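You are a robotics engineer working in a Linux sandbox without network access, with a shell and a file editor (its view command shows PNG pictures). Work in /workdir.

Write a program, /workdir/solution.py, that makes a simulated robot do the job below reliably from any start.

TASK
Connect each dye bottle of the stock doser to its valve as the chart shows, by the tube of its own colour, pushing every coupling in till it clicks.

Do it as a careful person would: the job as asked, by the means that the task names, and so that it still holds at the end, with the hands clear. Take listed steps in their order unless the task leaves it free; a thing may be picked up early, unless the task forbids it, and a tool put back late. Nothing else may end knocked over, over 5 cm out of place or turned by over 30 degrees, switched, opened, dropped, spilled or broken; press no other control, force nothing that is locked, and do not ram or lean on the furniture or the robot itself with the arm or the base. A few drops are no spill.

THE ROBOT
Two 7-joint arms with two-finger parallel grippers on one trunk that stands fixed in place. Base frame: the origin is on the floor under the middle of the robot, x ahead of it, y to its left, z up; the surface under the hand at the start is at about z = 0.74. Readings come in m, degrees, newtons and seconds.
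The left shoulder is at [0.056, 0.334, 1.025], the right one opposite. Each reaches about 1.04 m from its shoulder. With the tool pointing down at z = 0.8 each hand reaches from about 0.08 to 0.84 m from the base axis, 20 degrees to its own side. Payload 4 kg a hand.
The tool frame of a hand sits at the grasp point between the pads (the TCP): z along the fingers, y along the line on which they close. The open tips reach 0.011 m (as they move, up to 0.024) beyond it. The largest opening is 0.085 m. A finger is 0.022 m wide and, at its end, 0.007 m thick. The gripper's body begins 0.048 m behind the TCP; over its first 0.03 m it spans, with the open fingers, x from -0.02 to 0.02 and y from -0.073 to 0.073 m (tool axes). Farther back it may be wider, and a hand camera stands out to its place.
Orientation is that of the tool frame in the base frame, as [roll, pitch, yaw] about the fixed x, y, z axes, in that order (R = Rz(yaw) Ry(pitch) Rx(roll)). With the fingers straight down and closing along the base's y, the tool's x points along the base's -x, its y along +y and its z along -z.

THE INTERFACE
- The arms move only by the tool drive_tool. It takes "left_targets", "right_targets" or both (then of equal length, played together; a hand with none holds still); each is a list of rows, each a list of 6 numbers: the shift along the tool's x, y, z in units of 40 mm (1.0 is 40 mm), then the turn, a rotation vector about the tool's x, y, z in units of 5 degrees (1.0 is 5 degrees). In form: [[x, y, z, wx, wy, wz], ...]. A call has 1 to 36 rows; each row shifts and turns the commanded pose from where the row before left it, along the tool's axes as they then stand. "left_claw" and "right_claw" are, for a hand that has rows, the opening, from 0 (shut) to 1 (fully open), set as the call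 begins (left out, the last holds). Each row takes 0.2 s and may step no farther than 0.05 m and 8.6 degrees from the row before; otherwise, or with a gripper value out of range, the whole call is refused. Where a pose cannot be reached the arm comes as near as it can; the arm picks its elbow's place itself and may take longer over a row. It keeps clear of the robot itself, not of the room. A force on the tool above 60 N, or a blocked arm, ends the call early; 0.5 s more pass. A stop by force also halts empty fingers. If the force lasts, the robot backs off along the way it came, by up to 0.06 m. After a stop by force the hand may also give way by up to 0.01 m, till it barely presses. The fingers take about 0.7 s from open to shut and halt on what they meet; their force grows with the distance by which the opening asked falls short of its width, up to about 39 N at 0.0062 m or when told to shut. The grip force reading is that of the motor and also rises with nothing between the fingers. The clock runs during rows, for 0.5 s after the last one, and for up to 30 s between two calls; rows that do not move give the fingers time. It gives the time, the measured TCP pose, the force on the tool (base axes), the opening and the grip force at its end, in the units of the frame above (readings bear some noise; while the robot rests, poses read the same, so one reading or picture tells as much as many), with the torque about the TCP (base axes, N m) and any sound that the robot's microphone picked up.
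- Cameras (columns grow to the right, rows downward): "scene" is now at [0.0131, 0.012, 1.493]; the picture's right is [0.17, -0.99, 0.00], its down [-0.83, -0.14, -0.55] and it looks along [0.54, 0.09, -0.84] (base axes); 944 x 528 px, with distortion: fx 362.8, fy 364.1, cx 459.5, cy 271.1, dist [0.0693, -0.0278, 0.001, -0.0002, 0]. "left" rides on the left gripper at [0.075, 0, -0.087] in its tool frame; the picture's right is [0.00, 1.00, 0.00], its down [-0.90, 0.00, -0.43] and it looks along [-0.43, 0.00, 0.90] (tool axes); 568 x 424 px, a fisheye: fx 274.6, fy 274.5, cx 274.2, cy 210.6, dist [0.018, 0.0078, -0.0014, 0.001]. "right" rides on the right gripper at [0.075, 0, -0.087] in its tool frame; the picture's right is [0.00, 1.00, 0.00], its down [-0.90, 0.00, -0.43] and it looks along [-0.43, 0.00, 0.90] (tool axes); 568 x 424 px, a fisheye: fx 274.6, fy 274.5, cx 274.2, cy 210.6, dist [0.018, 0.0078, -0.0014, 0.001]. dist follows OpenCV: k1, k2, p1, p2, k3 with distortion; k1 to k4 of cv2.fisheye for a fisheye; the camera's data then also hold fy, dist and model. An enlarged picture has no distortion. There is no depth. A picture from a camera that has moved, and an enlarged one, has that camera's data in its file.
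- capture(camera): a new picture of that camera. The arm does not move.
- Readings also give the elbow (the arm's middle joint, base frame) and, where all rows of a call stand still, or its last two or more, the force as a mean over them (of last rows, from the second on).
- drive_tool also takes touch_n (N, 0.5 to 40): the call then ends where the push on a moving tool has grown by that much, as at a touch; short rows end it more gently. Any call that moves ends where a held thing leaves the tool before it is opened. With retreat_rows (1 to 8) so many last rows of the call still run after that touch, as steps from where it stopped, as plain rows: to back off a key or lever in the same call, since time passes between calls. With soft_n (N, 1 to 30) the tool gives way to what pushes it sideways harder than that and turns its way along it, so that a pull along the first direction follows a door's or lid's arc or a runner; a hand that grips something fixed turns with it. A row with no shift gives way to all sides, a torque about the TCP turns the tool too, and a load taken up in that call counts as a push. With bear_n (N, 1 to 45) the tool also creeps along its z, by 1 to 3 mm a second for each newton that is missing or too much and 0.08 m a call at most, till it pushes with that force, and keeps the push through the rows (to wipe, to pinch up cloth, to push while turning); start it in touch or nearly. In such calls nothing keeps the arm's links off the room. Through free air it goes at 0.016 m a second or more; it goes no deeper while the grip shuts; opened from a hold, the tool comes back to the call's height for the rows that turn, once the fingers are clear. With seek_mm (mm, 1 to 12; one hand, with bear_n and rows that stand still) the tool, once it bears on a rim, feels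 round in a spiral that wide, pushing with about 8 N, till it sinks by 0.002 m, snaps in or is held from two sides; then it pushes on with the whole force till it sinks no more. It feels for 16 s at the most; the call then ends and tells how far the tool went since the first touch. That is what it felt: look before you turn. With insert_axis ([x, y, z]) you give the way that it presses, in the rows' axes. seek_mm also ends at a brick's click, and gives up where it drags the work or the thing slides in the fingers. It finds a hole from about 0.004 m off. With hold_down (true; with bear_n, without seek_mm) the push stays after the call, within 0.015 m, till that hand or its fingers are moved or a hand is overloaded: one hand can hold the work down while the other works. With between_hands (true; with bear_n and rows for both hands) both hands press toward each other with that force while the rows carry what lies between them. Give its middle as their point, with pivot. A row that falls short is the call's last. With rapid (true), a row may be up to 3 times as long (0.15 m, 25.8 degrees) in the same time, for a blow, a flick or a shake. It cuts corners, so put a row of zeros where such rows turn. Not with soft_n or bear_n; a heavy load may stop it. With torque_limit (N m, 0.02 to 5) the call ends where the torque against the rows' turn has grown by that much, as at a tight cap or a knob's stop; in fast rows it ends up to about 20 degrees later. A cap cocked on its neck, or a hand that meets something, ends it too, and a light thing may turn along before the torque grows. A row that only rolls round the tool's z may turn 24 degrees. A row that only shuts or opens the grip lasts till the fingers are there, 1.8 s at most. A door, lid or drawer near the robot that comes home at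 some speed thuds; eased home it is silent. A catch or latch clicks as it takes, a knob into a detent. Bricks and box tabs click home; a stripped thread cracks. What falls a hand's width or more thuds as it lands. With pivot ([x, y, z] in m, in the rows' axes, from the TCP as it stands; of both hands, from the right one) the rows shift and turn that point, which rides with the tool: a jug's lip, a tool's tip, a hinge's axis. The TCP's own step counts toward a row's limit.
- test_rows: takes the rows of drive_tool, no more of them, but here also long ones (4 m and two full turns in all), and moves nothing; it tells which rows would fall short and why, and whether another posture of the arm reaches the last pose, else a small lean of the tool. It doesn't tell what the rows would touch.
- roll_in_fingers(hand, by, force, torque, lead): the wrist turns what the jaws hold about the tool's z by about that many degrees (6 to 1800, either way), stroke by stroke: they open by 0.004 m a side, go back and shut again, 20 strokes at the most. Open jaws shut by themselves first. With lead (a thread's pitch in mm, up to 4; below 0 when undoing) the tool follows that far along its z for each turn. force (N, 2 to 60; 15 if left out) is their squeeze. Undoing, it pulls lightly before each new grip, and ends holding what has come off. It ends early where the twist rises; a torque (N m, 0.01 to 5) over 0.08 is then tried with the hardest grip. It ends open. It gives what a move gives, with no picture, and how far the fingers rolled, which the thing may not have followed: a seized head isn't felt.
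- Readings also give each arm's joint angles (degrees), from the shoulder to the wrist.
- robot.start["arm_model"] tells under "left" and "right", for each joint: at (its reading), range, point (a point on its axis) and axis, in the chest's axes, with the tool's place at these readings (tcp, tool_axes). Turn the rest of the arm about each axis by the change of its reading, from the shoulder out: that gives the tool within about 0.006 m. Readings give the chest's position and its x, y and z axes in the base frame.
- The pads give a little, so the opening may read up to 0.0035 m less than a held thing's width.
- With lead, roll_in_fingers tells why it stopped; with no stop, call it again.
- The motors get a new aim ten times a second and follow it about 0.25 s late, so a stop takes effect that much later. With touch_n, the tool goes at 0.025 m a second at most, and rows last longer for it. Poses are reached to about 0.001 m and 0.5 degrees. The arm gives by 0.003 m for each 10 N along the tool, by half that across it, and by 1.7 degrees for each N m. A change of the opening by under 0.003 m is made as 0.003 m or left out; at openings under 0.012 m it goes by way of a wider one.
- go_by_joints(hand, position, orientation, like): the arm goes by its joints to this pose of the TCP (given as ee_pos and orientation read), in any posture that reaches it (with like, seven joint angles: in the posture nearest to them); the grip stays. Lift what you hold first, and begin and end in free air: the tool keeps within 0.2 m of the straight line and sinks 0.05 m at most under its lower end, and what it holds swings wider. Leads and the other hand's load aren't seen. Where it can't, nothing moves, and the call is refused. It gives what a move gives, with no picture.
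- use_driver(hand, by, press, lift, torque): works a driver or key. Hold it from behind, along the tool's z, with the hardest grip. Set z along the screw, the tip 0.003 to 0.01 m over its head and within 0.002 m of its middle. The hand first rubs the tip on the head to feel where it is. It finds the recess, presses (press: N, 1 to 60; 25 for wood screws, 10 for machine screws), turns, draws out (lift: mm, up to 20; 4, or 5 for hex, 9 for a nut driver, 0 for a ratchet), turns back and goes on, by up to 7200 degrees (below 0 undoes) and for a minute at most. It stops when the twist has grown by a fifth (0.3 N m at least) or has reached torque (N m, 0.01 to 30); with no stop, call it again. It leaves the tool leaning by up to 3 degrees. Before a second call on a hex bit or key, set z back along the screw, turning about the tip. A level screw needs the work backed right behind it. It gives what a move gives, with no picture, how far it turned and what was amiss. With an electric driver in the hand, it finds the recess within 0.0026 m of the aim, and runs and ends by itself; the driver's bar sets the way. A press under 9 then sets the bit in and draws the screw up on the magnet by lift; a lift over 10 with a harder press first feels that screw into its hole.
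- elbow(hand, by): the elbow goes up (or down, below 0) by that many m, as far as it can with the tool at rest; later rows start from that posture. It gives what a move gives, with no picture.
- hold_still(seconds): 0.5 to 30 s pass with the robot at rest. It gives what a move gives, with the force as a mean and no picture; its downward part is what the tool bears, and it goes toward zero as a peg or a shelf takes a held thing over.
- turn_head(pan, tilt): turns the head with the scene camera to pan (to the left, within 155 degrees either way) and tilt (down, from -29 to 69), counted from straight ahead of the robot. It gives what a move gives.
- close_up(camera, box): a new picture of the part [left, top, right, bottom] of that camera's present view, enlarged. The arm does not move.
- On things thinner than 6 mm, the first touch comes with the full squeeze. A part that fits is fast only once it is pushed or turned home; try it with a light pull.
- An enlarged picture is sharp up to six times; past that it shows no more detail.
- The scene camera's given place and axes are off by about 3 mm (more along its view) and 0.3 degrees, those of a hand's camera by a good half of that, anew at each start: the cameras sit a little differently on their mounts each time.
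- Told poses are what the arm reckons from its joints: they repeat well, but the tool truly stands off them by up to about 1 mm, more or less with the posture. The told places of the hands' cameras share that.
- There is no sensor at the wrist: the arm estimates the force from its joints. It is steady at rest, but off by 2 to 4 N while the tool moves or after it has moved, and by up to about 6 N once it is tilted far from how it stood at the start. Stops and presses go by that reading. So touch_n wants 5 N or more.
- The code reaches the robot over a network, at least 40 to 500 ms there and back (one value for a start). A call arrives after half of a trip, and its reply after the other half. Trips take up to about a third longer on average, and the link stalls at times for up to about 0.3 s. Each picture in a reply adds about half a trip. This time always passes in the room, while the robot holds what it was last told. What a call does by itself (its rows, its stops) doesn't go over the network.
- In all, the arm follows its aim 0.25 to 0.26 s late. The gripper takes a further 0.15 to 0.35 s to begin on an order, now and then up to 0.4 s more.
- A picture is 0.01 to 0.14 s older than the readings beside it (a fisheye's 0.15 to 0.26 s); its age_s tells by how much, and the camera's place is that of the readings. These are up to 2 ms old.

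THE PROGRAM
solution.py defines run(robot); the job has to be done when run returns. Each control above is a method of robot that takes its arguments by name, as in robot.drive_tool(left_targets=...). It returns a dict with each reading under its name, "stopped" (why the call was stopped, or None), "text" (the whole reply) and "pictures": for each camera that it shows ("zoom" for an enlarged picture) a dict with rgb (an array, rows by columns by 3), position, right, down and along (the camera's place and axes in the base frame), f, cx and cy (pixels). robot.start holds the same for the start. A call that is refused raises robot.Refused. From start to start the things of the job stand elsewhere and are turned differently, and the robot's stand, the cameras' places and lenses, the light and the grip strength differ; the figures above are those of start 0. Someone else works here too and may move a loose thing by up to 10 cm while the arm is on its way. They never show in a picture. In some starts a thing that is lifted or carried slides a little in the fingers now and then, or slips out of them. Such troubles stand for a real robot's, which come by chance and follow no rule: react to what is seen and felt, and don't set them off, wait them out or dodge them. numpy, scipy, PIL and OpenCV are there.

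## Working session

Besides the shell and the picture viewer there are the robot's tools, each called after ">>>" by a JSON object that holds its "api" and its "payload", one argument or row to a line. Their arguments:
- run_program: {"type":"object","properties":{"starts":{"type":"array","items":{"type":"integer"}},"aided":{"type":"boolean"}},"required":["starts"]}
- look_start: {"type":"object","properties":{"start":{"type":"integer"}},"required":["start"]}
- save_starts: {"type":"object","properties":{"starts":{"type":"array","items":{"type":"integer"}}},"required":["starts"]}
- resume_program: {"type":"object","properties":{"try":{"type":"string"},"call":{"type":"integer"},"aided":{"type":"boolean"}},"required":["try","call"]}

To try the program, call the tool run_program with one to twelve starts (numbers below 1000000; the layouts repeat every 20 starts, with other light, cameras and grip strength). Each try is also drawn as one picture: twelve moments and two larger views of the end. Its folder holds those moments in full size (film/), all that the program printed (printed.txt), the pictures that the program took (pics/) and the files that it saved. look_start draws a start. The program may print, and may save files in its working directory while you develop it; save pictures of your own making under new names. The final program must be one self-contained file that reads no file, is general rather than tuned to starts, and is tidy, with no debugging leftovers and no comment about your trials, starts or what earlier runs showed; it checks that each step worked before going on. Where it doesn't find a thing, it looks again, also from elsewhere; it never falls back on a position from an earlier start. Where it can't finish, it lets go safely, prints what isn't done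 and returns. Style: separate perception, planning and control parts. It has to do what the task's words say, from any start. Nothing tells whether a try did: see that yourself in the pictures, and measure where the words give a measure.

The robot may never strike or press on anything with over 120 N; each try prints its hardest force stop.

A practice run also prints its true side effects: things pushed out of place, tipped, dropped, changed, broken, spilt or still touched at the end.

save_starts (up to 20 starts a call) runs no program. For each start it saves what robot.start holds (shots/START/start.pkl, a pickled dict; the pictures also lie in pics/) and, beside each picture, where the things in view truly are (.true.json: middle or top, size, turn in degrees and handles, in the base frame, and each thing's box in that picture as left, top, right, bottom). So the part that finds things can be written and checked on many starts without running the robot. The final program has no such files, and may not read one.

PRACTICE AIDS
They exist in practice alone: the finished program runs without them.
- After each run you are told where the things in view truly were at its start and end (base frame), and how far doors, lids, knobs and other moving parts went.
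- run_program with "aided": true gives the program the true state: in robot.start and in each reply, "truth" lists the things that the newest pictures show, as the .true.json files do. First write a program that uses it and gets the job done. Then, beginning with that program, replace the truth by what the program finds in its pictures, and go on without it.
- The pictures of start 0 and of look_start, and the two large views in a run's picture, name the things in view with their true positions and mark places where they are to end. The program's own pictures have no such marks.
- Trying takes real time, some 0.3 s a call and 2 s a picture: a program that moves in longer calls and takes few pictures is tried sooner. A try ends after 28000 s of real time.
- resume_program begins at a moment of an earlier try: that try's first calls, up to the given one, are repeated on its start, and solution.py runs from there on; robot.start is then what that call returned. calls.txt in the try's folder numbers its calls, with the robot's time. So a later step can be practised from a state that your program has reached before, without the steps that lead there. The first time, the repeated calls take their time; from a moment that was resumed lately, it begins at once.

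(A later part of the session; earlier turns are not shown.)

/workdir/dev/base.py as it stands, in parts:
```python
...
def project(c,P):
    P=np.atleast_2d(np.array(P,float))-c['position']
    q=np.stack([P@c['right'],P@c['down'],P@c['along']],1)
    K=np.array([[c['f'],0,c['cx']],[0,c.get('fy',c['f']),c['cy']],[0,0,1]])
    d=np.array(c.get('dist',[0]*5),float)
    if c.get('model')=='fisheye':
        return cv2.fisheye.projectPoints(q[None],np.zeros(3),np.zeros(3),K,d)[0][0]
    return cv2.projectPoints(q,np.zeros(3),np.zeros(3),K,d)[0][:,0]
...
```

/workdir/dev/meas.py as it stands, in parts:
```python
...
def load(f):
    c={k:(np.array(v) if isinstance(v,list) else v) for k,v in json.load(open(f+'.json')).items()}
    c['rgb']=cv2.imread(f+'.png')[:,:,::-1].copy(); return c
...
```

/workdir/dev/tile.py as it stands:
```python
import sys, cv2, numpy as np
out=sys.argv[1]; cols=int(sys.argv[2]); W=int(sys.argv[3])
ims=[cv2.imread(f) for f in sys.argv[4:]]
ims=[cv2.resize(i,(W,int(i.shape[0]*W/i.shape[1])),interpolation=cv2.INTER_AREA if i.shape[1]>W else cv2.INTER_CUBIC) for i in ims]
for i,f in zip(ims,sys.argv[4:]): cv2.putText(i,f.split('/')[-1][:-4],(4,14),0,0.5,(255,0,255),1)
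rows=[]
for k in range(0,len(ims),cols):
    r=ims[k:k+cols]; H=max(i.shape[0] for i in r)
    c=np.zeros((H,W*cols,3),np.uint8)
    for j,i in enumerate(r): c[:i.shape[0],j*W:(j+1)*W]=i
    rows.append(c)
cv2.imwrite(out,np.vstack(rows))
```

>>> {"api": "run_program", "payload": {
  "starts": [0,1,2,3,4,5,6,7,8,9],
  "aided": true
}}

```text
start 0: the program ran to its end; ended at 11 s after 11 calls; force stops 0; side effects: none; picture: runs/010_start0/film.png
truly, at the start (base frame, m): red dosing tube middle [0.332, 0.046, 0.743]; red coupling middle [0.301, 0.202, 0.748], turned 80.0 degrees; red coupling middle [0.335, 0.205, 0.748], turned 77.0 degrees; yellow dosing tube middle [0.409, 0.043, 0.744]; yellow coupling middle [0.414, -0.119, 0.748], turned 45.0 degrees; yellow coupling middle [0.365, -0.109, 0.748], turned -22.0 degrees; blue dosing tube middle [0.418, 0.063, 0.746]; blue coupling middle [0.382, 0.219, 0.748], turned -25.0 degrees; blue coupling middle [0.44, 0.222, 0.748], turned -29.0 degrees; black dosing tube middle [0.483, 0.082, 0.743]; black coupling middle [0.485, -0.078, 0.748], turned -17.0 degrees; black coupling middle [0.451, -0.072, 0.748], turned -136.0 degrees; stock doser middle [0.666, -0.004, 0.812], turned -96.0 degrees
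truly, at the end (base frame, m): red dosing tube middle [0.332, 0.046, 0.743]; red coupling middle [0.301, 0.202, 0.748], turned 80.0 degrees; red coupling middle [0.335, 0.205, 0.748], turned 77.0 degrees; yellow dosing tube middle [0.409, 0.043, 0.744]; yellow coupling middle [0.414, -0.119, 0.748], turned 45.0 degrees; yellow coupling middle [0.365, -0.109, 0.748], turned -22.0 degrees; blue dosing tube middle [0.418, 0.063, 0.746]; blue coupling middle [0.382, 0.219, 0.748], turned -25.0 degrees; blue coupling middle [0.44, 0.222, 0.748], turned -29.0 degrees; black dosing tube middle [0.483, 0.082, 0.743]; black coupling middle [0.485, -0.078, 0.748], turned -17.0 degrees; black coupling middle [0.451, -0.072, 0.748], turned -136.0 degrees; stock doser middle [0.666, -0.004, 0.812], turned -96.0 degrees
(523, 944, 3) 518.7 (523, 944, 3) 1098.9

start 1: the program ran to its end; ended at 11 s after 11 calls; force stops 0; side effects: none; picture: runs/010_start1/film.png
truly, at the start (base frame, m): red dosing tube middle [0.294, 0.117, 0.746]; red coupling middle [0.265, 0.274, 0.748], turned -128.0 degrees; red coupling middle [0.3, 0.276, 0.748], turned -134.0 degrees; yellow dosing tube middle [0.281, 0.122, 0.743]; yellow coupling middle [0.371, 0.009, 0.748], turned 13.0 degrees; yellow coupling middle [0.327, -0.043, 0.748], turned -141.0 degrees; blue dosing tube middle [0.528, 0.113, 0.743]; blue coupling middle [0.467, 0.26, 0.748], turned -175.0 degrees; blue coupling middle [0.5, 0.269, 0.748], turned -173.0 degrees; black dosing tube middle [0.411, 0.093, 0.743]; black coupling middle [0.413, -0.066, 0.748], turned -42.0 degrees; black coupling middle [0.38, -0.063, 0.748], turned 176.0 degrees; stock doser middle [0.62, 0.011, 0.812],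 turned -84.0 degrees
truly, at the end (base frame, m): red dosing tube middle [0.294, 0.117, 0.746]; red coupling middle [0.265, 0.274, 0.748], turned -128.0 degrees; red coupling middle [0.3, 0.276, 0.748], turned -134.0 degrees; yellow dosing tube middle [0.281, 0.122, 0.743]; yellow coupling middle [0.371, 0.009, 0.748], turned 13.0 degrees; yellow coupling middle [0.327, -0.043, 0.748], turned -141.0 degrees; blue dosing tube middle [0.528, 0.113, 0.743]; blue coupling middle [0.467, 0.26, 0.748], turned -175.0 degrees; blue coupling middle [0.5, 0.269, 0.748], turned -173.0 degrees; black dosing tube middle [0.411, 0.093, 0.743]; black coupling middle [0.413, -0.066, 0.748], turned -42.0 degrees; black coupling middle [0.38, -0.063, 0.748], turned 176.0 degrees; stock doser middle [0.62, 0.011, 0.812], turned -84.0 degrees
(523, 944, 3) 519.2 (523, 944, 3) 874.7

start 2: the program ran to its end; ended at 10 s after 11 calls; force stops 0; side effects: none; picture: runs/010_start2/film.png
truly, at the start (base frame, m): red dosing tube middle [0.324, -0.084, 0.745]; red coupling middle [0.325, 0.072, 0.748], turned -72.0 degrees; red coupling middle [0.346, 0.073, 0.748], turned 146.0 degrees; yellow dosing tube middle [0.299, -0.106, 0.744]; yellow coupling middle [0.402, -0.227, 0.748], turned 42.0 degrees; yellow coupling middle [0.353, -0.258, 0.748], turned 44.0 degrees; blue dosing tube middle [0.421, -0.089, 0.744]; blue coupling middle [0.407, 0.073, 0.748], turned -84.0 degrees; blue coupling middle [0.445, 0.065, 0.748], turned 172.0 degrees; black dosing tube middle [0.42, -0.102, 0.746]; black coupling middle [0.497, -0.239, 0.748], turned -170.0 degrees; black coupling middle [0.453, -0.26, 0.748], turned -176.0 degrees; stock doser middle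 [0.643, -0.193, 0.812], turned -77.0 degrees
truly, at the end (base frame, m): red dosing tube middle [0.324, -0.084, 0.745]; red coupling middle [0.325, 0.072, 0.748], turned -72.0 degrees; red coupling middle [0.346, 0.073, 0.748], turned 146.0 degrees; yellow dosing tube middle [0.299, -0.106, 0.744]; yellow coupling middle [0.402, -0.227, 0.748], turned 42.0 degrees; yellow coupling middle [0.353, -0.258, 0.748], turned 44.0 degrees; blue dosing tube middle [0.421, -0.089, 0.744]; blue coupling middle [0.407, 0.073, 0.748], turned -84.0 degrees; blue coupling middle [0.445, 0.065, 0.748], turned 172.0 degrees; black dosing tube middle [0.42, -0.102, 0.746]; black coupling middle [0.497, -0.239, 0.748], turned -170.0 degrees; black coupling middle [0.453, -0.26, 0.748], turned -176.0 degrees; stock doser middle [0.643, -0.193, 0.812], turned -77.0 degrees
(523, 944, 3) 518.1 (523, 944, 3) 827.0

start 3: the program ran to its end; ended at 11 s after 11 calls; force stops 0; side effects: none; picture: runs/010_start3/film.png
truly, at the start (base frame, m): red dosing tube middle [0.433, 0.063, 0.743]; red coupling middle [0.416, 0.221, 0.748], turned 67.0 degrees; red coupling middle [0.45, 0.221, 0.748], turned 60.0 degrees; yellow dosing tube middle [0.525, 0.064, 0.745]; yellow coupling middle [0.5, -0.09, 0.748], turned 163.0 degrees; yellow coupling middle [0.47, -0.088, 0.748], turned 130.0 degrees; blue dosing tube middle [0.513, 0.072, 0.745]; blue coupling middle [0.493, 0.226, 0.748], turned 2.0 degrees; blue coupling middle [0.512, 0.231, 0.748], turned -7.0 degrees; black dosing tube middle [0.562, 0.085, 0.744]; black coupling middle [0.585, -0.072, 0.748], turned -107.0 degrees; black coupling middle [0.554, -0.074, 0.748], turned 126.0 degrees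; stock doser middle [0.753, -0.055, 0.812], turned -95.0 degrees
truly, at the end (base frame, m): red dosing tube middle [0.433, 0.063, 0.743]; red coupling middle [0.416, 0.221, 0.748], turned 67.0 degrees; red coupling middle [0.45, 0.221, 0.748], turned 60.0 degrees; yellow dosing tube middle [0.525, 0.064, 0.745]; yellow coupling middle [0.5, -0.09, 0.748], turned 163.0 degrees; yellow coupling middle [0.47, -0.088, 0.748], turned 130.0 degrees; blue dosing tube middle [0.513, 0.072, 0.745]; blue coupling middle [0.493, 0.226, 0.748], turned 2.0 degrees; blue coupling middle [0.512, 0.231, 0.748], turned -7.0 degrees; black dosing tube middle [0.562, 0.085, 0.744]; black coupling middle [0.585, -0.072, 0.748], turned -107.0 degrees; black coupling middle [0.554, -0.074, 0.748], turned 126.0 degrees; stock doser middle [0.753, -0.055, 0.812], turned -95.0 degrees
(523, 944, 3) 518.2 (523, 944, 3) 1233.2

start 4: the program ran to its end; ended at 12 s after 11 calls; force stops 0; side effects: none; picture: runs/010_start4/film.png
truly, at the start (base frame, m): red dosing tube middle [0.315, 0.026, 0.743]; red coupling middle [0.302, 0.184, 0.748], turned 75.0 degrees; red coupling middle [0.326, 0.183, 0.748], turned 133.0 degrees; yellow dosing tube middle [0.366, 0.054, 0.743]; yellow coupling middle [0.394, -0.102, 0.748], turned -19.0 degrees; yellow coupling middle [0.36, -0.104, 0.748], turned -105.0 degrees; blue dosing tube middle [0.442, 0.069, 0.75]; blue coupling middle [0.416, 0.224, 0.748], turned -168.0 degrees; blue coupling middle [0.468, 0.225, 0.749], turned 175.0 degrees; black dosing tube middle [0.436, 0.068, 0.744]; black coupling middle [0.488, -0.085, 0.749], turned -35.0 degrees; black coupling middle [0.446, -0.088, 0.748], turned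 176.0 degrees; stock doser middle [0.651, -0.047, 0.812], turned -75.0 degrees
truly, at the end (base frame, m): red dosing tube middle [0.315, 0.026, 0.743]; red coupling middle [0.302, 0.184, 0.748], turned 75.0 degrees; red coupling middle [0.326, 0.183, 0.748], turned 133.0 degrees; yellow dosing tube middle [0.366, 0.054, 0.743]; yellow coupling middle [0.394, -0.102, 0.748], turned -19.0 degrees; yellow coupling middle [0.36, -0.104, 0.748], turned -105.0 degrees; blue dosing tube middle [0.442, 0.069, 0.75]; blue coupling middle [0.416, 0.224, 0.748], turned -168.0 degrees; blue coupling middle [0.468, 0.225, 0.749], turned 175.0 degrees; black dosing tube middle [0.436, 0.068, 0.744]; black coupling middle [0.488, -0.085, 0.749], turned -35.0 degrees; black coupling middle [0.446, -0.088, 0.748], turned 176.0 degrees; stock doser middle [0.651, -0.047, 0.812], turned -75.0 degrees
(523, 944, 3) 518.0 (523, 944, 3) 803.5

start 5: the program ran to its end; ended at 15 s after 11 calls; force stops 0; side effects: none; picture: runs/010_start5/film.png
truly, at the start (base frame, m): red dosing tube middle [0.272, 0.039, 0.743]; red coupling middle [0.249, 0.196, 0.748], turned 79.0 degrees; red coupling middle [0.283, 0.198, 0.748], turned 73.0 degrees; yellow dosing tube middle [0.346, 0.097, 0.743]; yellow coupling middle [0.355, -0.061, 0.748], turned 109.0 degrees; yellow coupling middle [0.321, -0.06, 0.748], turned -100.0 degrees; blue dosing tube middle [0.373, 0.113, 0.743]; blue coupling middle [0.356, 0.271, 0.748], turned -122.0 degrees; blue coupling middle [0.39, 0.271, 0.748], turned 65.0 degrees; black dosing tube middle [0.404, 0.105, 0.743]; black coupling middle [0.427, -0.052, 0.748], turned -56.0 degrees; black coupling middle [0.393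, -0.053, 0.748], turned 26.0 degrees; stock doser middle [0.564, 0.069, 0.812], turned -92.0 degrees
truly, at the end (base frame, m): red dosing tube middle [0.272, 0.039, 0.743]; red coupling middle [0.249, 0.196, 0.748], turned 79.0 degrees; red coupling middle [0.283, 0.198, 0.748], turned 73.0 degrees; yellow dosing tube middle [0.346, 0.097, 0.743]; yellow coupling middle [0.355, -0.061, 0.748], turned 109.0 degrees; yellow coupling middle [0.321, -0.06, 0.748], turned -100.0 degrees; blue dosing tube middle [0.373, 0.113, 0.743]; blue coupling middle [0.356, 0.271, 0.748], turned -122.0 degrees; blue coupling middle [0.39, 0.271, 0.748], turned 65.0 degrees; black dosing tube middle [0.404, 0.105, 0.743]; black coupling middle [0.427, -0.052, 0.748], turned -56.0 degrees; black coupling middle [0.393, -0.053, 0.748], turned 26.0 degrees; stock doser middle [0.564, 0.069, 0.812], turned -92.0 degrees
(523, 944, 3) 518.3 (523, 944, 3) 947.7

start 6: the program ran to its end; ended at 10 s after 11 calls; force stops 0; side effects: none; picture: runs/010_start6/film.png
truly, at the start (base frame, m): red dosing tube middle [0.32, -0.035, 0.745]; red coupling middle [0.303, 0.129, 0.748], turned -162.0 degrees; red coupling middle [0.353, 0.115, 0.748], turned 180.0 degrees; yellow dosing tube middle [0.314, -0.049, 0.745]; yellow coupling middle [0.389, -0.189, 0.748], turned 100.0 degrees; yellow coupling middle [0.35, -0.204, 0.748], turned 134.0 degrees; blue dosing tube middle [0.423, -0.037, 0.743]; blue coupling middle [0.406, 0.121, 0.748], turned 128.0 degrees; blue coupling middle [0.44, 0.121, 0.748], turned 64.0 degrees; black dosing tube middle [0.47, -0.031, 0.743]; black coupling middle [0.494, -0.188, 0.748], turned -48.0 degrees; black coupling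 middle [0.46, -0.189, 0.748], turned -120.0 degrees; stock doser middle [0.654, -0.104, 0.812], turned -90.0 degrees
truly, at the end (base frame, m): red dosing tube middle [0.32, -0.035, 0.745]; red coupling middle [0.303, 0.129, 0.748], turned -162.0 degrees; red coupling middle [0.353, 0.115, 0.748], turned 180.0 degrees; yellow dosing tube middle [0.314, -0.049, 0.745]; yellow coupling middle [0.389, -0.189, 0.748], turned 100.0 degrees; yellow coupling middle [0.35, -0.204, 0.748], turned 134.0 degrees; blue dosing tube middle [0.423, -0.037, 0.743]; blue coupling middle [0.406, 0.121, 0.748], turned 128.0 degrees; blue coupling middle [0.44, 0.121, 0.748], turned 64.0 degrees; black dosing tube middle [0.47, -0.031, 0.743]; black coupling middle [0.494, -0.188, 0.748], turned -48.0 degrees; black coupling middle [0.46, -0.189, 0.748], turned -120.0 degrees; stock doser middle [0.654, -0.104, 0.812], turned -90.0 degrees
(523, 944, 3) 516.5 (523, 944, 3) 1045.3

start 7: the program ran to its end; ended at 12 s after 11 calls; force stops 0; side effects: none; picture: runs/010_start7/film.png
truly, at the start (base frame, m): red dosing tube middle [0.251, -0.048, 0.745]; red coupling middle [0.253, 0.11, 0.748], turned 10.0 degrees; red coupling middle [0.277, 0.108, 0.748], turned -39.0 degrees; yellow dosing tube middle [0.341, -0.062, 0.745]; yellow coupling middle [0.351, -0.22, 0.748], turned 62.0 degrees; yellow coupling middle [0.319, -0.219, 0.748], turned 61.0 degrees; blue dosing tube middle [0.373, -0.036, 0.744]; blue coupling middle [0.357, 0.121, 0.748], turned -127.0 degrees; blue coupling middle [0.39, 0.122, 0.748], turned 111.0 degrees; black dosing tube middle [0.328, -0.088, 0.748]; black coupling middle [0.436, -0.206, 0.748], turned 44.0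 degrees; black coupling middle [0.406, -0.224, 0.748], turned 37.0 degrees; stock doser middle [0.578, -0.123, 0.812], turned -96.0 degrees
truly, at the end (base frame, m): red dosing tube middle [0.251, -0.048, 0.745]; red coupling middle [0.253, 0.11, 0.748], turned 10.0 degrees; red coupling middle [0.277, 0.108, 0.748], turned -39.0 degrees; yellow dosing tube middle [0.341, -0.062, 0.745]; yellow coupling middle [0.351, -0.22, 0.748], turned 62.0 degrees; yellow coupling middle [0.319, -0.219, 0.748], turned 61.0 degrees; blue dosing tube middle [0.373, -0.036, 0.744]; blue coupling middle [0.357, 0.121, 0.748], turned -127.0 degrees; blue coupling middle [0.39, 0.122, 0.748], turned 111.0 degrees; black dosing tube middle [0.328, -0.088, 0.748]; black coupling middle [0.436, -0.206, 0.748], turned 44.0 degrees; black coupling middle [0.406, -0.224, 0.748], turned 37.0 degrees; stock doser middle [0.578, -0.123, 0.812], turned -96.0 degrees; tube chart middle [0.855, -0.211, 0.873], turned -94.0 degrees
(523, 944, 3) 518.7 (523, 944, 3) 979.9

start 8: the program ran to its end; ended at 15 s after 11 calls; force stops 0; side effects: none; picture: runs/010_start8/film.png
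truly, at the start (base frame, m): red dosing tube middle [0.334, 0.069, 0.745]; red coupling middle [0.324, 0.227, 0.748], turned 179.0 degrees; red coupling middle [0.351, 0.226, 0.748], turned 177.0 degrees; yellow dosing tube middle [0.288, 0.04, 0.742]; yellow coupling middle [0.378, -0.089, 0.748], turned 34.0 degrees; yellow coupling middle [0.345, -0.111, 0.748], turned 26.0 degrees; blue dosing tube middle [0.423, 0.063, 0.743]; blue coupling middle [0.406, 0.221, 0.748], turned 128.0 degrees; blue coupling middle [0.44, 0.221, 0.748], turned 64.0 degrees; black dosing tube middle [0.487, 0.05, 0.743]; black coupling middle [0.477, -0.109, 0.748], turned -61.0 degrees; black coupling middle [0.443, -0.103, 0.748], turned -132.0 degrees; stock doser middle [0.658, -0.056, 0.812], turned -75.0 degrees
truly, at the end (base frame, m): red dosing tube middle [0.334, 0.069, 0.745]; red coupling middle [0.324, 0.227, 0.748], turned 179.0 degrees; red coupling middle [0.351, 0.226, 0.748], turned 177.0 degrees; yellow dosing tube middle [0.288, 0.04, 0.742]; yellow coupling middle [0.378, -0.089, 0.748], turned 34.0 degrees; yellow coupling middle [0.345, -0.111, 0.748], turned 26.0 degrees; blue dosing tube middle [0.423, 0.063, 0.743]; blue coupling middle [0.406, 0.221, 0.748], turned 128.0 degrees; blue coupling middle [0.44, 0.221, 0.748], turned 64.0 degrees; black dosing tube middle [0.487, 0.05, 0.743]; black coupling middle [0.477, -0.109, 0.748], turned -61.0 degrees; black coupling middle [0.443, -0.103, 0.748], turned -132.0 degrees; stock doser middle [0.658, -0.056, 0.812], turned -75.0 degrees
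(523, 944, 3) 518.0 (523, 944, 3) 811.2

start 9: the program ran to its end; ended at 13 s after 11 calls; force stops 0; side effects: none; picture: runs/010_start9/film.png
truly, at the start (base frame, m): red dosing tube middle [0.376, -0.032, 0.745]; red coupling middle [0.302, 0.115, 0.748], turned 27.0 degrees; red coupling middle [0.348, 0.12, 0.748], turned 5.0 degrees; yellow dosing tube middle [0.403, -0.061, 0.746]; yellow coupling middle [0.379, -0.218, 0.748], turned 136.0 degrees; yellow coupling middle [0.334, -0.204, 0.748], turned 134.0 degrees; blue dosing tube middle [0.429, -0.045, 0.746]; blue coupling middle [0.417, 0.114, 0.748], turned -123.0 degrees; blue coupling middle [0.443, 0.111, 0.748], turned -172.0 degrees; black dosing tube middle [0.446, -0.032, 0.744]; black coupling middle [0.49, -0.185, 0.748], turned -83.0 degrees; black coupling middle [0.454, -0.191, 0.748], turned 134.0 degrees; stock doser middle [0.65, -0.103, 0.812], turned -82.0 degrees
truly, at the end (base frame, m): red dosing tube middle [0.376, -0.032, 0.745]; red coupling middle [0.302, 0.115, 0.748], turned 27.0 degrees; red coupling middle [0.348, 0.12, 0.748], turned 5.0 degrees; yellow dosing tube middle [0.403, -0.061, 0.746]; yellow coupling middle [0.379, -0.218, 0.748], turned 136.0 degrees; yellow coupling middle [0.334, -0.204, 0.748], turned 134.0 degrees; blue dosing tube middle [0.429, -0.045, 0.746]; blue coupling middle [0.417, 0.114, 0.748], turned -123.0 degrees; blue coupling middle [0.443, 0.111, 0.748], turned -172.0 degrees; black dosing tube middle [0.446, -0.032, 0.744]; black coupling middle [0.49, -0.185, 0.748], turned -83.0 degrees; black coupling middle [0.454, -0.191, 0.748], turned 134.0 degrees; stock doser middle [0.65, -0.103, 0.812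], turned -82.0 degrees
(523, 944, 3) 518.7 (523, 944, 3) 893.5
```

```bash
cd /workdir; mkdir -p src; cat > src/a_head.py <<'E'
"""Connect each dye bottle of the stock doser to its valve, as the chart shows.

Perception finds the doser, the chart, the couplings and the tubes in the pictures.
Planning picks grasps, places and paths.  Control moves the arms and checks each step.
Lengths are in metres, angles in degrees.
"""
from dataclasses import dataclass, replace

import cv2
import numpy as np
from scipy import ndimage
from scipy.optimize import least_squares
from scipy.spatial.transform import Rotation

UP = np.array([0.0, 0.0, 1.0])
TABLE_Z = 0.74
HANDS = ("left", "right")
COLOURS = ("red", "yellow", "blue", "black")

# The doser, in its own frame: to the left along its face, out from its face, up from the table.
BOTTLE_SLOTS = (0.210, 0.158, 0.106, 0.054)
VALVE_SLOTS = (-0.0655, -0.1135, -0.1615, -0.2095)
SLOTS = BOTTLE_SLOTS + VALVE_SLOTS
SOCKET_HEIGHT = 0.033
DOSER_BOXES = (
    ((-0.030, -0.120, 0.0), (0.240, 0.0, 0.068)),
    ((0.025, -0.115, 0.0), (0.240, -0.050, 0.146)),
    ((-0.240, -0.120, 0.0), (-0.028, 0.0, 0.092)),
    ((-0.230, -0.105, 0.0), (-0.045, -0.050, 0.116)),
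    ((-0.300, -0.400, 0.0), (0.300, -0.130, 0.290)),
)

# A coupling, measured along its axis from the middle of its body toward the pin.
BODY_RADIUS = 0.0085
PIN_RADIUS = 0.003
FERRULE_END = -0.0215
BODY_REAR = -0.0135
BODY_FRONT = 0.0165
PIN_TIP = 0.0445
TUBE_RADIUS = 0.0025
TUBE_LENGTH = 0.52


def unit(heading):
    """The level unit vector of a heading."""
    angle = np.radians(heading)
    return np.stack([np.cos(angle), np.sin(angle), np.zeros_like(angle)], -1)


def wrap(angle):
    return (angle + 180.0) % 360.0 - 180.0


def heading_of(vector):
    return float(np.degrees(np.arctan2(vector[1], vector[0])))


def grid(*axes):
    """All combinations of the given values, one in each row."""
    return np.stack(np.meshgrid(*axes, indexing="ij"), -1).reshape(-1, len(axes))


def span(low, high, step):
    return np.linspace(low, high, int(round((high - low) / step)) + 1)


def climb(score, start, steps, rounds=4):
    """Maximise a vectorised score on ever finer grids round the best point so far."""
    best, steps = np.array(start, float), np.array(steps, float)
    offsets = grid(*[np.arange(-2.0, 3.0)] * len(best))
    for _ in range(rounds):
        trials = best + offsets * steps
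        values = score(trials)
        best, steps = trials[np.argmax(values)], steps / 2
    return best, float(values.max())


E
cat > src/b_see.py <<'E'
# ----------------------------------------------------------------------------------------------
# Perception
# ----------------------------------------------------------------------------------------------

def sample(image, pixels):
    """Bilinear values of an image at an array of (column, row) pixels."""
    flat = np.asarray(pixels, np.float32).reshape(-1, 2)
    count, width = len(flat), 1024
    padded = np.zeros((-(-count // width) * width, 2), np.float32)
    padded[:count] = flat
    values = cv2.remap(image, padded.reshape(-1, width, 2), None, cv2.INTER_LINEAR,
                       borderMode=cv2.BORDER_REPLICATE)
    return values.reshape((-1,) + image.shape[2:])[:count].reshape(
        np.shape(pixels)[:-1] + image.shape[2:])


class Picture:
    """A picture with its camera's model; `shift` corrects the camera's told place."""

    def __init__(self, data, shift=0.0):
        self.rgb = np.asarray(data["rgb"], np.float32)
        self.size = np.array(self.rgb.shape[1::-1])
        self.position = np.array(data["position"], float) + shift
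        self.axes = np.stack([data["right"], data["down"], data["along"]], 1).astype(float)
        self.focal = np.array([data["f"], data.get("fy", data["f"])], float)
        self.centre = np.array([data["cx"], data["cy"]], float)
        self.model = data.get("model")
        self.dist = data.get("dist")

    def project(self, points):
        local = (np.asarray(points) - self.position) @ self.axes
        if self.model == "fisheye":
            radius = np.maximum(np.linalg.norm(local[..., :2], axis=-1, keepdims=True), 1e-9)
            angle = np.arctan2(radius, local[..., 2:])
            bent = angle * (1 + sum(k * angle ** (2 * i + 2) for i, k in enumerate(self.dist)))
            return local[..., :2] / radius * bent * self.focal + self.centre
        flat = local[..., :2] / np.maximum(local[..., 2:], 1e-6)
        if self.dist is not None:
            k1, k2, p1, p2, k3 = self.dist
            x, y = flat[..., 0], flat[..., 1]
            true_r2 = x * x + y * y
            r2 = np.minimum(true_r2, 2.5)
            gain = 1 + k1 * r2 + k2 * r2 ** 2 + k3 * r2 ** 3
            flat = np.stack([x * gain + 2 * p1 * x * y + p2 * (true_r2 + 2 * x * x),
                             y * gain + 2 * p2 * x * y + p1 * (true_r2 + 2 * y * y)], -1)
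        return flat * self.focal + self.centre

    def contains(self, pixels, margin=1):
        return np.all((pixels >= margin) & (pixels <= self.size - 1 - margin), -1)

    def colours(self, points):
        return sample(self.rgb, self.project(points))

    def box(self, points):
        """The part of this picture that shows the points, as close_up takes it."""
        pixels = self.project(points).reshape(-1, 2)
        low = np.clip(pixels.min(0), 0, self.size - 40)
        high = np.clip(pixels.max(0), low + 40, self.size)
        return [int(value) for value in (*low, *high)]


def dye_maps(ratio):
    """How far each pixel has each dye's colour (0 to 1), from its colour over the local white."""
    red, green, blue = np.moveaxis(ratio, -1, 0)
    top = np.maximum(ratio.max(-1), 0.25)
    chroma = (ratio.max(-1) - ratio.min(-1)) / top

    def ramp(value, low, high):
        return np.clip((value - low) / (high - low), 0, 1).astype(np.float32)

    return {"red": ramp((red - np.maximum(green, blue)) / top, 0.22, 0.50),
            "yellow": ramp((np.minimum(red, green) - blue) / top, 0.15, 0.40),
            "blue": ramp((blue - np.maximum(red, green)) / top, 0.15, 0.40),
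            "black": ramp(ratio.max(-1), 0.52, 0.32) * ramp(chroma, 0.45, 0.30)}


def dye_of(colour, white):
    """The dye that a patch shows against a white nearby, or None."""
    shares = dye_maps(np.reshape(colour / np.maximum(white, 1), (1, 3)))
    name = max(shares, key=lambda key: shares[key][0])
    return name if shares[name][0] > 0.15 else None


def local_white(rgb, reach):
    """The background's colour, with everything darker and narrower than `reach` pixels gone."""
    shrink = max(1, reach // 10)
    small = cv2.resize(rgb, None, fx=1 / shrink, fy=1 / shrink, interpolation=cv2.INTER_AREA)
    kernel = cv2.getStructuringElement(cv2.MORPH_ELLIPSE, (reach // shrink | 1,) * 2)
    closed = cv2.blur(cv2.morphologyEx(small, cv2.MORPH_CLOSE, kernel), (3, 3))
    return np.maximum(cv2.resize(closed, rgb.shape[1::-1]), 20)


@dataclass(frozen=True)
class Doser:
    """The middle of the foot of the doser's face, and the heading that leads into its sockets."""
    x: float
    y: float
    heading: float

    @property
    def axes(self):
        return np.stack([unit(self.heading + 90), -unit(self.heading), UP])

    def world(self, local):
        return np.asarray(local) @ self.axes + (self.x, self.y, TABLE_Z)

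    def local(self, world):
        return (np.asarray(world) - (self.x, self.y, TABLE_Z)) @ self.axes.T

    def socket(self, slot):
        return self.world((slot, 0.0, SOCKET_HEIGHT))


def face_ring(slot, radius, count=8):
    turn = np.linspace(0, 2 * np.pi, count, endpoint=False)
    return np.stack([slot + radius * np.cos(turn), 0 * turn,
                     SOCKET_HEIGHT + radius * np.sin(turn)], 1)


def guess_dosers(picture):
    """Likely doser poses, best first, from its row of rings and its blue valve block."""
    ratio = picture.rgb / local_white(picture.rgb, int(picture.focal[0] * 0.05))
    ink = np.clip(1 - ratio.min(-1), 0, 0.7)
    red, _, blue = np.moveaxis(picture.rgb, -1, 0)
    block = np.clip((blue - red) / (blue + 20) / 0.5, 0, 1)
    rings = np.concatenate([face_ring(slot, 0.0115) for slot in BOTTLE_SLOTS])
    bare = grid(np.array(BOTTLE_SLOTS) - 0.026, [0.0], SOCKET_HEIGHT + np.array([-0.01, 0, 0.01]))
    bare = np.concatenate([bare, grid(BOTTLE_SLOTS, [-0.012], [0.066])])
    top = grid(np.array(VALVE_SLOTS[:3]) - 0.024, [-0.015, -0.035, -0.06], [0.09])
    plate = grid(np.array(VALVE_SLOTS[:3]) - 0.024, [0.0], [0.02, 0.045, 0.07])

    def score(poses):
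        origin = np.c_[poses[:, :2], np.full(len(poses), TABLE_Z)][:, None]
        left, out = unit(poses[:, 2] + 90)[:, None], -unit(poses[:, 2])[:, None]

        def mean(image, local):
            points = origin + local[:, :1] * left + local[:, 1:2] * out + local[:, 2:] * UP
            return sample(image, picture.project(points)).mean(1)

        return (mean(ink, rings) - mean(ink, bare) + 0.3 * (mean(block, top) - mean(block, plate)))

    places = grid(span(0.25, 1.0, 0.004), span(-0.7, 0.7, 0.004), [TABLE_Z + SOCKET_HEIGHT])
    redness = sample(dye_maps(ratio)["red"], picture.project(places)).reshape(-1, 351)
    redness = cv2.GaussianBlur(redness, (0, 0), 2.5)
    peaks = np.flatnonzero((redness == ndimage.maximum_filter(redness, 7)) & (redness > 0.15))
    found = []
    for peak in peaks[np.argsort(-redness.ravel()[peaks])][:25]:
        trials = grid(BOTTLE_SLOTS, span(-60, 60, 1.5))
        poses = np.c_[places[peak, :2] - trials[:, :1] * unit(trials[:, 1] + 90)[:, :2],
                      trials[:, 1]]
        pose, value = climb(score, poses[np.argmax(score(poses))], (0.003, 0.003, 1.0), 3)
        found.append((value, Doser(*pose)))
    return [doser for value, doser in sorted(found, key=lambda item: -item[0]) if value > 0.3]


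def find_hole(picture, doser, slot, reach):
    """The pixel of a socket's open hole within `reach` of where it should be, or None."""
    step, half = 0.0004, 0.0064
    if not picture.contains(picture.project(doser.socket(slot)), 6):
        return None
    offsets = span(-reach - half, reach + half, step)
    local = grid(slot + offsets, [0.0], SOCKET_HEIGHT + offsets)
    patch = picture.colours(doser.world(local)).mean(-1).reshape(len(offsets), -1)
    ring = span(-half, half, step)
    radius = np.hypot(*np.meshgrid(ring, ring))
    model = np.clip((radius - 0.003) / 0.0018, 0, 1).astype(np.float32)
    match = cv2.matchTemplate(patch, model, cv2.TM_CCOEFF_NORMED,
                              mask=(radius <= half).astype(np.float32))
    match = np.nan_to_num(match, nan=0.0, posinf=0.0, neginf=0.0)
    row, column = np.unravel_index(np.argmax(match), match.shape)
    window = patch[row:row + len(ring), column:column + len(ring)]
    rim = np.median(window[(radius > 0.005) & (radius <= half)])
    if match[row, column] < 0.78 or window[radius < 0.002].mean() > 0.75 * rim:
        return None
    middle = len(ring) // 2
    return picture.project(doser.world((slot + offsets[row + middle], 0.0,
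                                        SOCKET_HEIGHT + offsets[column + middle])))


def fit_doser(pictures, guess, slots, reach):
    """The doser's pose from the open holes that the pictures show, and how many agree with it."""
    seen = [(picture, slot, find_hole(picture, guess, slot, reach))
            for picture in pictures for slot in slots]
    seen = [item for item in seen if item[2] is not None]
    if not seen:
        return guess, 0

    def misses(pose):
        doser = Doser(*pose)
        return np.array([(picture.project(doser.socket(slot)) - pixel) / picture.focal
                         * np.linalg.norm(doser.socket(slot) - picture.position)
                         for picture, slot, pixel in seen])

    def residuals(pose):
        return np.r_[misses(pose).ravel() / 0.0007, (pose[2] - guess.heading) / 3.0]

    pose = least_squares(residuals, (guess.x, guess.y, guess.heading), loss="soft_l1",
                         x_scale=(0.001, 0.001, 0.3)).x
    return Doser(*pose), int((np.linalg.norm(misses(pose), axis=1) < 0.002).sum())


def read_letter(mask):
    """A, B, C or D from the holes in an upright letter's mask, or None."""
    labels, count = ndimage.label(mask, np.ones((3, 3)))
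    if not count:
        return None
    sizes = np.bincount(labels.ravel())[1:]
    letter = labels == 1 + np.argmax(sizes)
    letter = letter[ndimage.find_objects(letter.astype(int))[0]]
    holes, _ = ndimage.label(ndimage.binary_fill_holes(letter) & ~letter)
    holes = [box for index, box in enumerate(ndimage.find_objects(holes), 1)
             if (holes == index).sum() > 0.004 * letter.size]
    height, width = letter.shape
    if len(holes) == 2:
        return "B"
    if len(holes) == 1:
        foot = letter[int(0.88 * height):, int(0.42 * width):int(0.58 * width)]
        return "D" if foot.mean() > 0.5 else "A"
    mouth = letter[int(0.45 * height):int(0.55 * height), width // 2:]
    return "C" if not holes and mouth.size and mouth.mean() < 0.3 else None


def read_sockets(picture, doser):
    """The slots of the bottles by their ring's colour and of the valves by their letter."""
    slots = {}
    for slot in BOTTLE_SLOTS:
        ring = picture.colours(doser.world(face_ring(slot, 0.0115, 16)))
        face = picture.colours(doser.world(face_ring(slot, 0.019, 16)))
        slots[dye_of(np.median(ring, 0), np.median(face, 0))] = slot
    across, down = span(0.016, -0.016, -0.0004), span(0.083, 0.046, -0.0004)
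    for slot in VALVE_SLOTS:
        local = grid(down, [0.0], slot + across)[:, ::-1]
        patch = picture.colours(doser.world(local)).mean(-1).reshape(len(down), -1)
        slots[read_letter(patch < np.percentile(patch, [3, 70]).mean())] = slot
    slots.pop(None, None)
    return slots


def read_chart(picture, doser):
    """The valve's letter for each dye, from the blue tiles and the coloured links above them."""
    across, down = span(0.36, -0.36, -0.0008), span(0.36, 0.02, -0.0008)
    points = doser.world(grid(down, [-0.24], across)[:, ::-1])
    sheet = picture.colours(points).reshape(len(down), -1, 3)
    white = local_white(sheet, 90)
    ratio = sheet / white
    labels, _ = ndimage.label(ndimage.binary_opening(ratio[..., 2] - ratio[..., 0] > 0.18,
                                                     np.ones((3, 3))))
    plan = {}
    for index, (rows, columns) in enumerate(ndimage.find_objects(labels), 1):
        tile = split_tile(labels[rows, columns] == index)
        if tile is None:
            continue
        corners = tile + (columns.start, rows.start)
        square = np.float32([(0, 0), (80, 0), (80, 80), (0, 80)]) + (0, 110)
        flat = cv2.warpPerspective(sheet, cv2.getPerspectiveTransform(np.float32(corners),
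                                                                      np.float32(square)), (80, 190))
        face = flat[116:184, 6:74, 0]
        letter = read_letter(face > np.percentile(face, [20, 95]).mean())
        paper = np.median(flat[40:100, np.r_[2:14, 66:78]].reshape(-1, 3), 0)
        link = flat[50:100, 28:52]
        link = link[np.arange(len(link)), link.min(-1).argmin(1)]
        dye = dye_of(np.median(link, 0), paper)
        if letter and dye:
            plan.setdefault(dye, set()).add(letter)
    return {dye: letters.pop() for dye, letters in plan.items() if len(letters) == 1}


def split_tile(mask):
    """The corners (clockwise from top left) of the lettered tile at the foot of a blob, or None."""
    if min(mask.shape) < 30:
        return None
    filled = ndimage.binary_fill_holes(mask)
    solid = cv2.morphologyEx(np.pad(filled, 14).astype(np.uint8), cv2.MORPH_OPEN,
                             np.ones((27, 27), np.uint8))[14:-14, 14:-14]
    labels, count = ndimage.label(solid)
    if not count:
        return None
    lowest = labels == 1 + np.argmax([box[0].stop for box in ndimage.find_objects(labels)])
    if not 0.1 < (lowest & ~mask).sum() / lowest.sum() < 0.6:
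        return None
    points = np.argwhere(lowest)[:, ::-1].astype(float)
    corners = np.array([points[np.argmax(points @ way)]
                        for way in ((-1, -1), (1, -1), (1, 1), (-1, 1))])
    sides = np.linalg.norm(corners - np.roll(corners, 1, 0), axis=1)
    return corners if sides.max() < min(1.7 * sides.min(), 130) else None


E
cat > dev/ld.py <<'E'
import glob, pickle, time, numpy as np, cv2, json, os
def lib(upto='z'):
    src=''.join(open(f).read() for f in sorted(glob.glob('/workdir/src/*.py')))
    open('/workdir/dev/lib_all.py','w').write(src)
    import importlib, lib_all; return importlib.reload(lib_all)
def survey(s): return pickle.load(open(f'/workdir/runs/010_start{s}/survey.pkl','rb'))
def truth(s): return json.load(open(f'/workdir/shots/{s}/pics/000_scene.true.json'))['things']
def loadpic(f):
    c={k:(np.array(v) if isinstance(v,list) else v) for k,v in json.load(open(f[:-4]+'.json')).items()}
    c['rgb']=cv2.imread(f)[:,:,::-1].copy(); return c
E
cat > dev/t_doser.py <<'E'
from ld import *; L=lib()
for s in range(10):
    o=survey(s); t=time.time()
    g=L.guess_dosers(L.Picture(o['scene'])); t1=time.time()-t
    D=[x for x in truth(s) if x['name']=='stock doser'][0]; hd=D['yaw']+90; F=np.array(D['centre'][:2])-0.06*L.unit(hd)[:2]
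    p=L.Picture(o['chart'])
    d,n=L.fit_doser([p],g[0],L.SLOTS,0.012)
    print(s,len(g),np.round([g[0].x-F[0],g[0].y-F[1],g[0].heading-hd],4),n,np.round([d.x-F[0],d.y-F[1],d.heading-hd],4),round(t1,2),round(p.focal[0]))
    print('   ',L.read_sockets(p,d),L.read_chart(p,d),round(time.time()-t,2))
for s in range(20):
    st=pickle.load(open(f'/workdir/shots/{s}/start.pkl','rb')); g=L.guess_dosers(L.Picture(st['pictures']['scene']))
    D=[x for x in truth(s) if x['name']=='stock doser']
    if D and g:
        D=D[0];hd=D['yaw']+90; F=np.array(D['centre'][:2])-0.06*L.unit(hd)[:2]; print(s,len(g),np.round([g[0].x-F[0],g[0].y-F[1],g[0].heading-hd],3),end='; ')
    else: print(s,g[:1])
E
cd dev; python3 t_doser.py
```

```text
0 6 [0.0062 0.0073 0.    ] 8 [ 0.0034  0.0062 -0.5331] 0.43 1244
    {'red': 0.21, 'yellow': 0.158, 'blue': 0.106, 'black': 0.054, 'A': -0.0655, 'B': -0.1135, 'C': -0.1615, 'D': -0.2095} {'blue': 'D', 'black': 'B', 'yellow': 'A', 'red': 'C'} 0.65
1 11 [-0.0011 -0.0031  0.    ] 8 [-0.0013 -0.0032  0.3811] 0.37 1077
    {'red': 0.21, 'yellow': 0.158, 'blue': 0.106, 'black': 0.054, 'A': -0.0655, 'B': -0.1135, 'C': -0.1615, 'D': -0.2095} {'blue': 'D', 'black': 'B', 'yellow': 'A', 'red': 'C'} 0.56
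2 3 [  0.0551   0.023  -20.    ] 0 [  0.0551   0.023  -20.    ] 0.33 1006
    {'yellow': 0.158, 'black': 0.054, 'C': -0.1615} {'blue': 'D', 'black': 'B', 'yellow': 'A', 'red': 'C'} 0.5
3 4 [ 0.0008  0.0027 -0.25  ] 8 [-0.0012  0.0019 -0.4508] 0.34 1332
    {'red': 0.21, 'yellow': 0.158, 'blue': 0.106, 'black': 0.054, 'A': -0.0655, 'B': -0.1135, 'C': -0.1615, 'D': -0.2095} {'blue': 'D', 'black': 'B', 'yellow': 'A', 'red': 'C'} 0.55
4 8 [-0.0007 -0.0051 -0.25  ] 8 [-0.0011 -0.006  -0.0488] 0.32 985
    {'red': 0.21, 'yellow': 0.158, 'blue': 0.106, 'black': 0.054, 'A': -0.0655, 'B': -0.1135, 'C': -0.1615, 'D': -0.2095} {'blue': 'D', 'red': 'C', 'yellow': 'A', 'black': 'B'} 0.53
5 8 [-0.0002  0.0037  0.    ] 8 [-0.0016  0.0041 -0.1462] 0.31 1172
    {'red': 0.21, 'yellow': 0.158, 'blue': 0.106, 'black': 0.054, 'A': -0.0655, 'B': -0.1135, 'C': -0.1615, 'D': -0.2095} {'blue': 'D', 'black': 'B', 'yellow': 'A', 'red': 'C'} 0.51
6 10 [ 0.0038  0.0053 -0.75  ] 8 [ 0.0019  0.0045 -0.7614] 0.33 1201
    {'red': 0.21, 'yellow': 0.158, 'blue': 0.106, 'black': 0.054, 'A': -0.0655, 'B': -0.1135, 'C': -0.1615, 'D': -0.2095} {'blue': 'D', 'red': 'C', 'yellow': 'A', 'black': 'B'} 0.5
7 10 [ 3.4e-03 -1.0e-04 -2.5e-01] 8 [ 0.002  -0.0005 -0.4407] 0.23 1185
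    {'red': 0.21, 'yellow': 0.158, 'blue': 0.106, 'black': 0.054, 'A': -0.0655, 'B': -0.1135, 'C': -0.1615, 'D': -0.2095} {'blue': 'D', 'black': 'B', 'yellow': 'A', 'red': 'C'} 0.38
8 9 [-0.0187  0.0504 -1.    ] 6 [-0.0188  0.0487 -0.223 ] 0.31 995
    {'red': 0.158, 'yellow': 0.106, 'blue': 0.054, 'A': -0.1135, 'B': -0.1615, 'C': -0.2095} {'blue': 'D', 'red': 'C', 'yellow': 'A', 'black': 'B'} 0.44
9 8 [ 1.0e-02 -1.0e-04  2.5e-01] 8 [ 0.0083 -0.0018 -0.0372] 0.32 1073
    {'red': 0.21, 'yellow': 0.158, 'blue': 0.106, 'black': 0.054, 'A': -0.0655, 'B': -0.1135, 'C': -0.1615, 'D': -0.2095} {'blue': 'D', 'black': 'B', 'yellow': 'A', 'red': 'C'} 0.52
0 4 [ 0.004  0.007 -0.75 ]; 1 5 [-0.    -0.003  0.5  ]; 2 5 [-0.001  0.007  0.25 ]; 3 4 [-0.002  0.003 -0.5  ]; 4 7 [ 0.003 -0.005 -0.25 ]; 5 7 [-0.001  0.004  0.   ]; 6 7 [ 0.005  0.005 -0.5  ]; 7 6 [ 0.003 -0.    -0.25 ]; 8 6 [-0.004  0.001  0.25 ]; 9 6 [0.009 0.001 0.   ]; 10 7 [0.001 0.002 0.75 ]; 11 9 [ 0.002  0.001 -0.5  ]; 12 6 [ 0.006 -0.     0.   ]; 13 7 [0.007 0.    0.5  ]; 14 3 [-0.002 -0.001  0.5  ]; 15 2 [ 0.007  0.002 -0.25 ]; 16 [Doser(x=np.float64(0.648372514254193), y=np.float64(-0.1906645515249789), heading=np.float64(8.75))]
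17 7 [-0.005  0.003 -0.75 ]; 18 6 [-0.008 -0.002 -1.25 ]; 19 3 [-0.002  0.004  0.   ]; 
```

```bash
cd /workdir; python3 dev/tile.py view/t.png 2 900 runs/010_start2/pics/003_scene.png runs/010_start8/pics/003_scene.png runs/010_start2/pics/005_zoom.png runs/010_start8/pics/005_zoom.png
```

```text
(no output)
```

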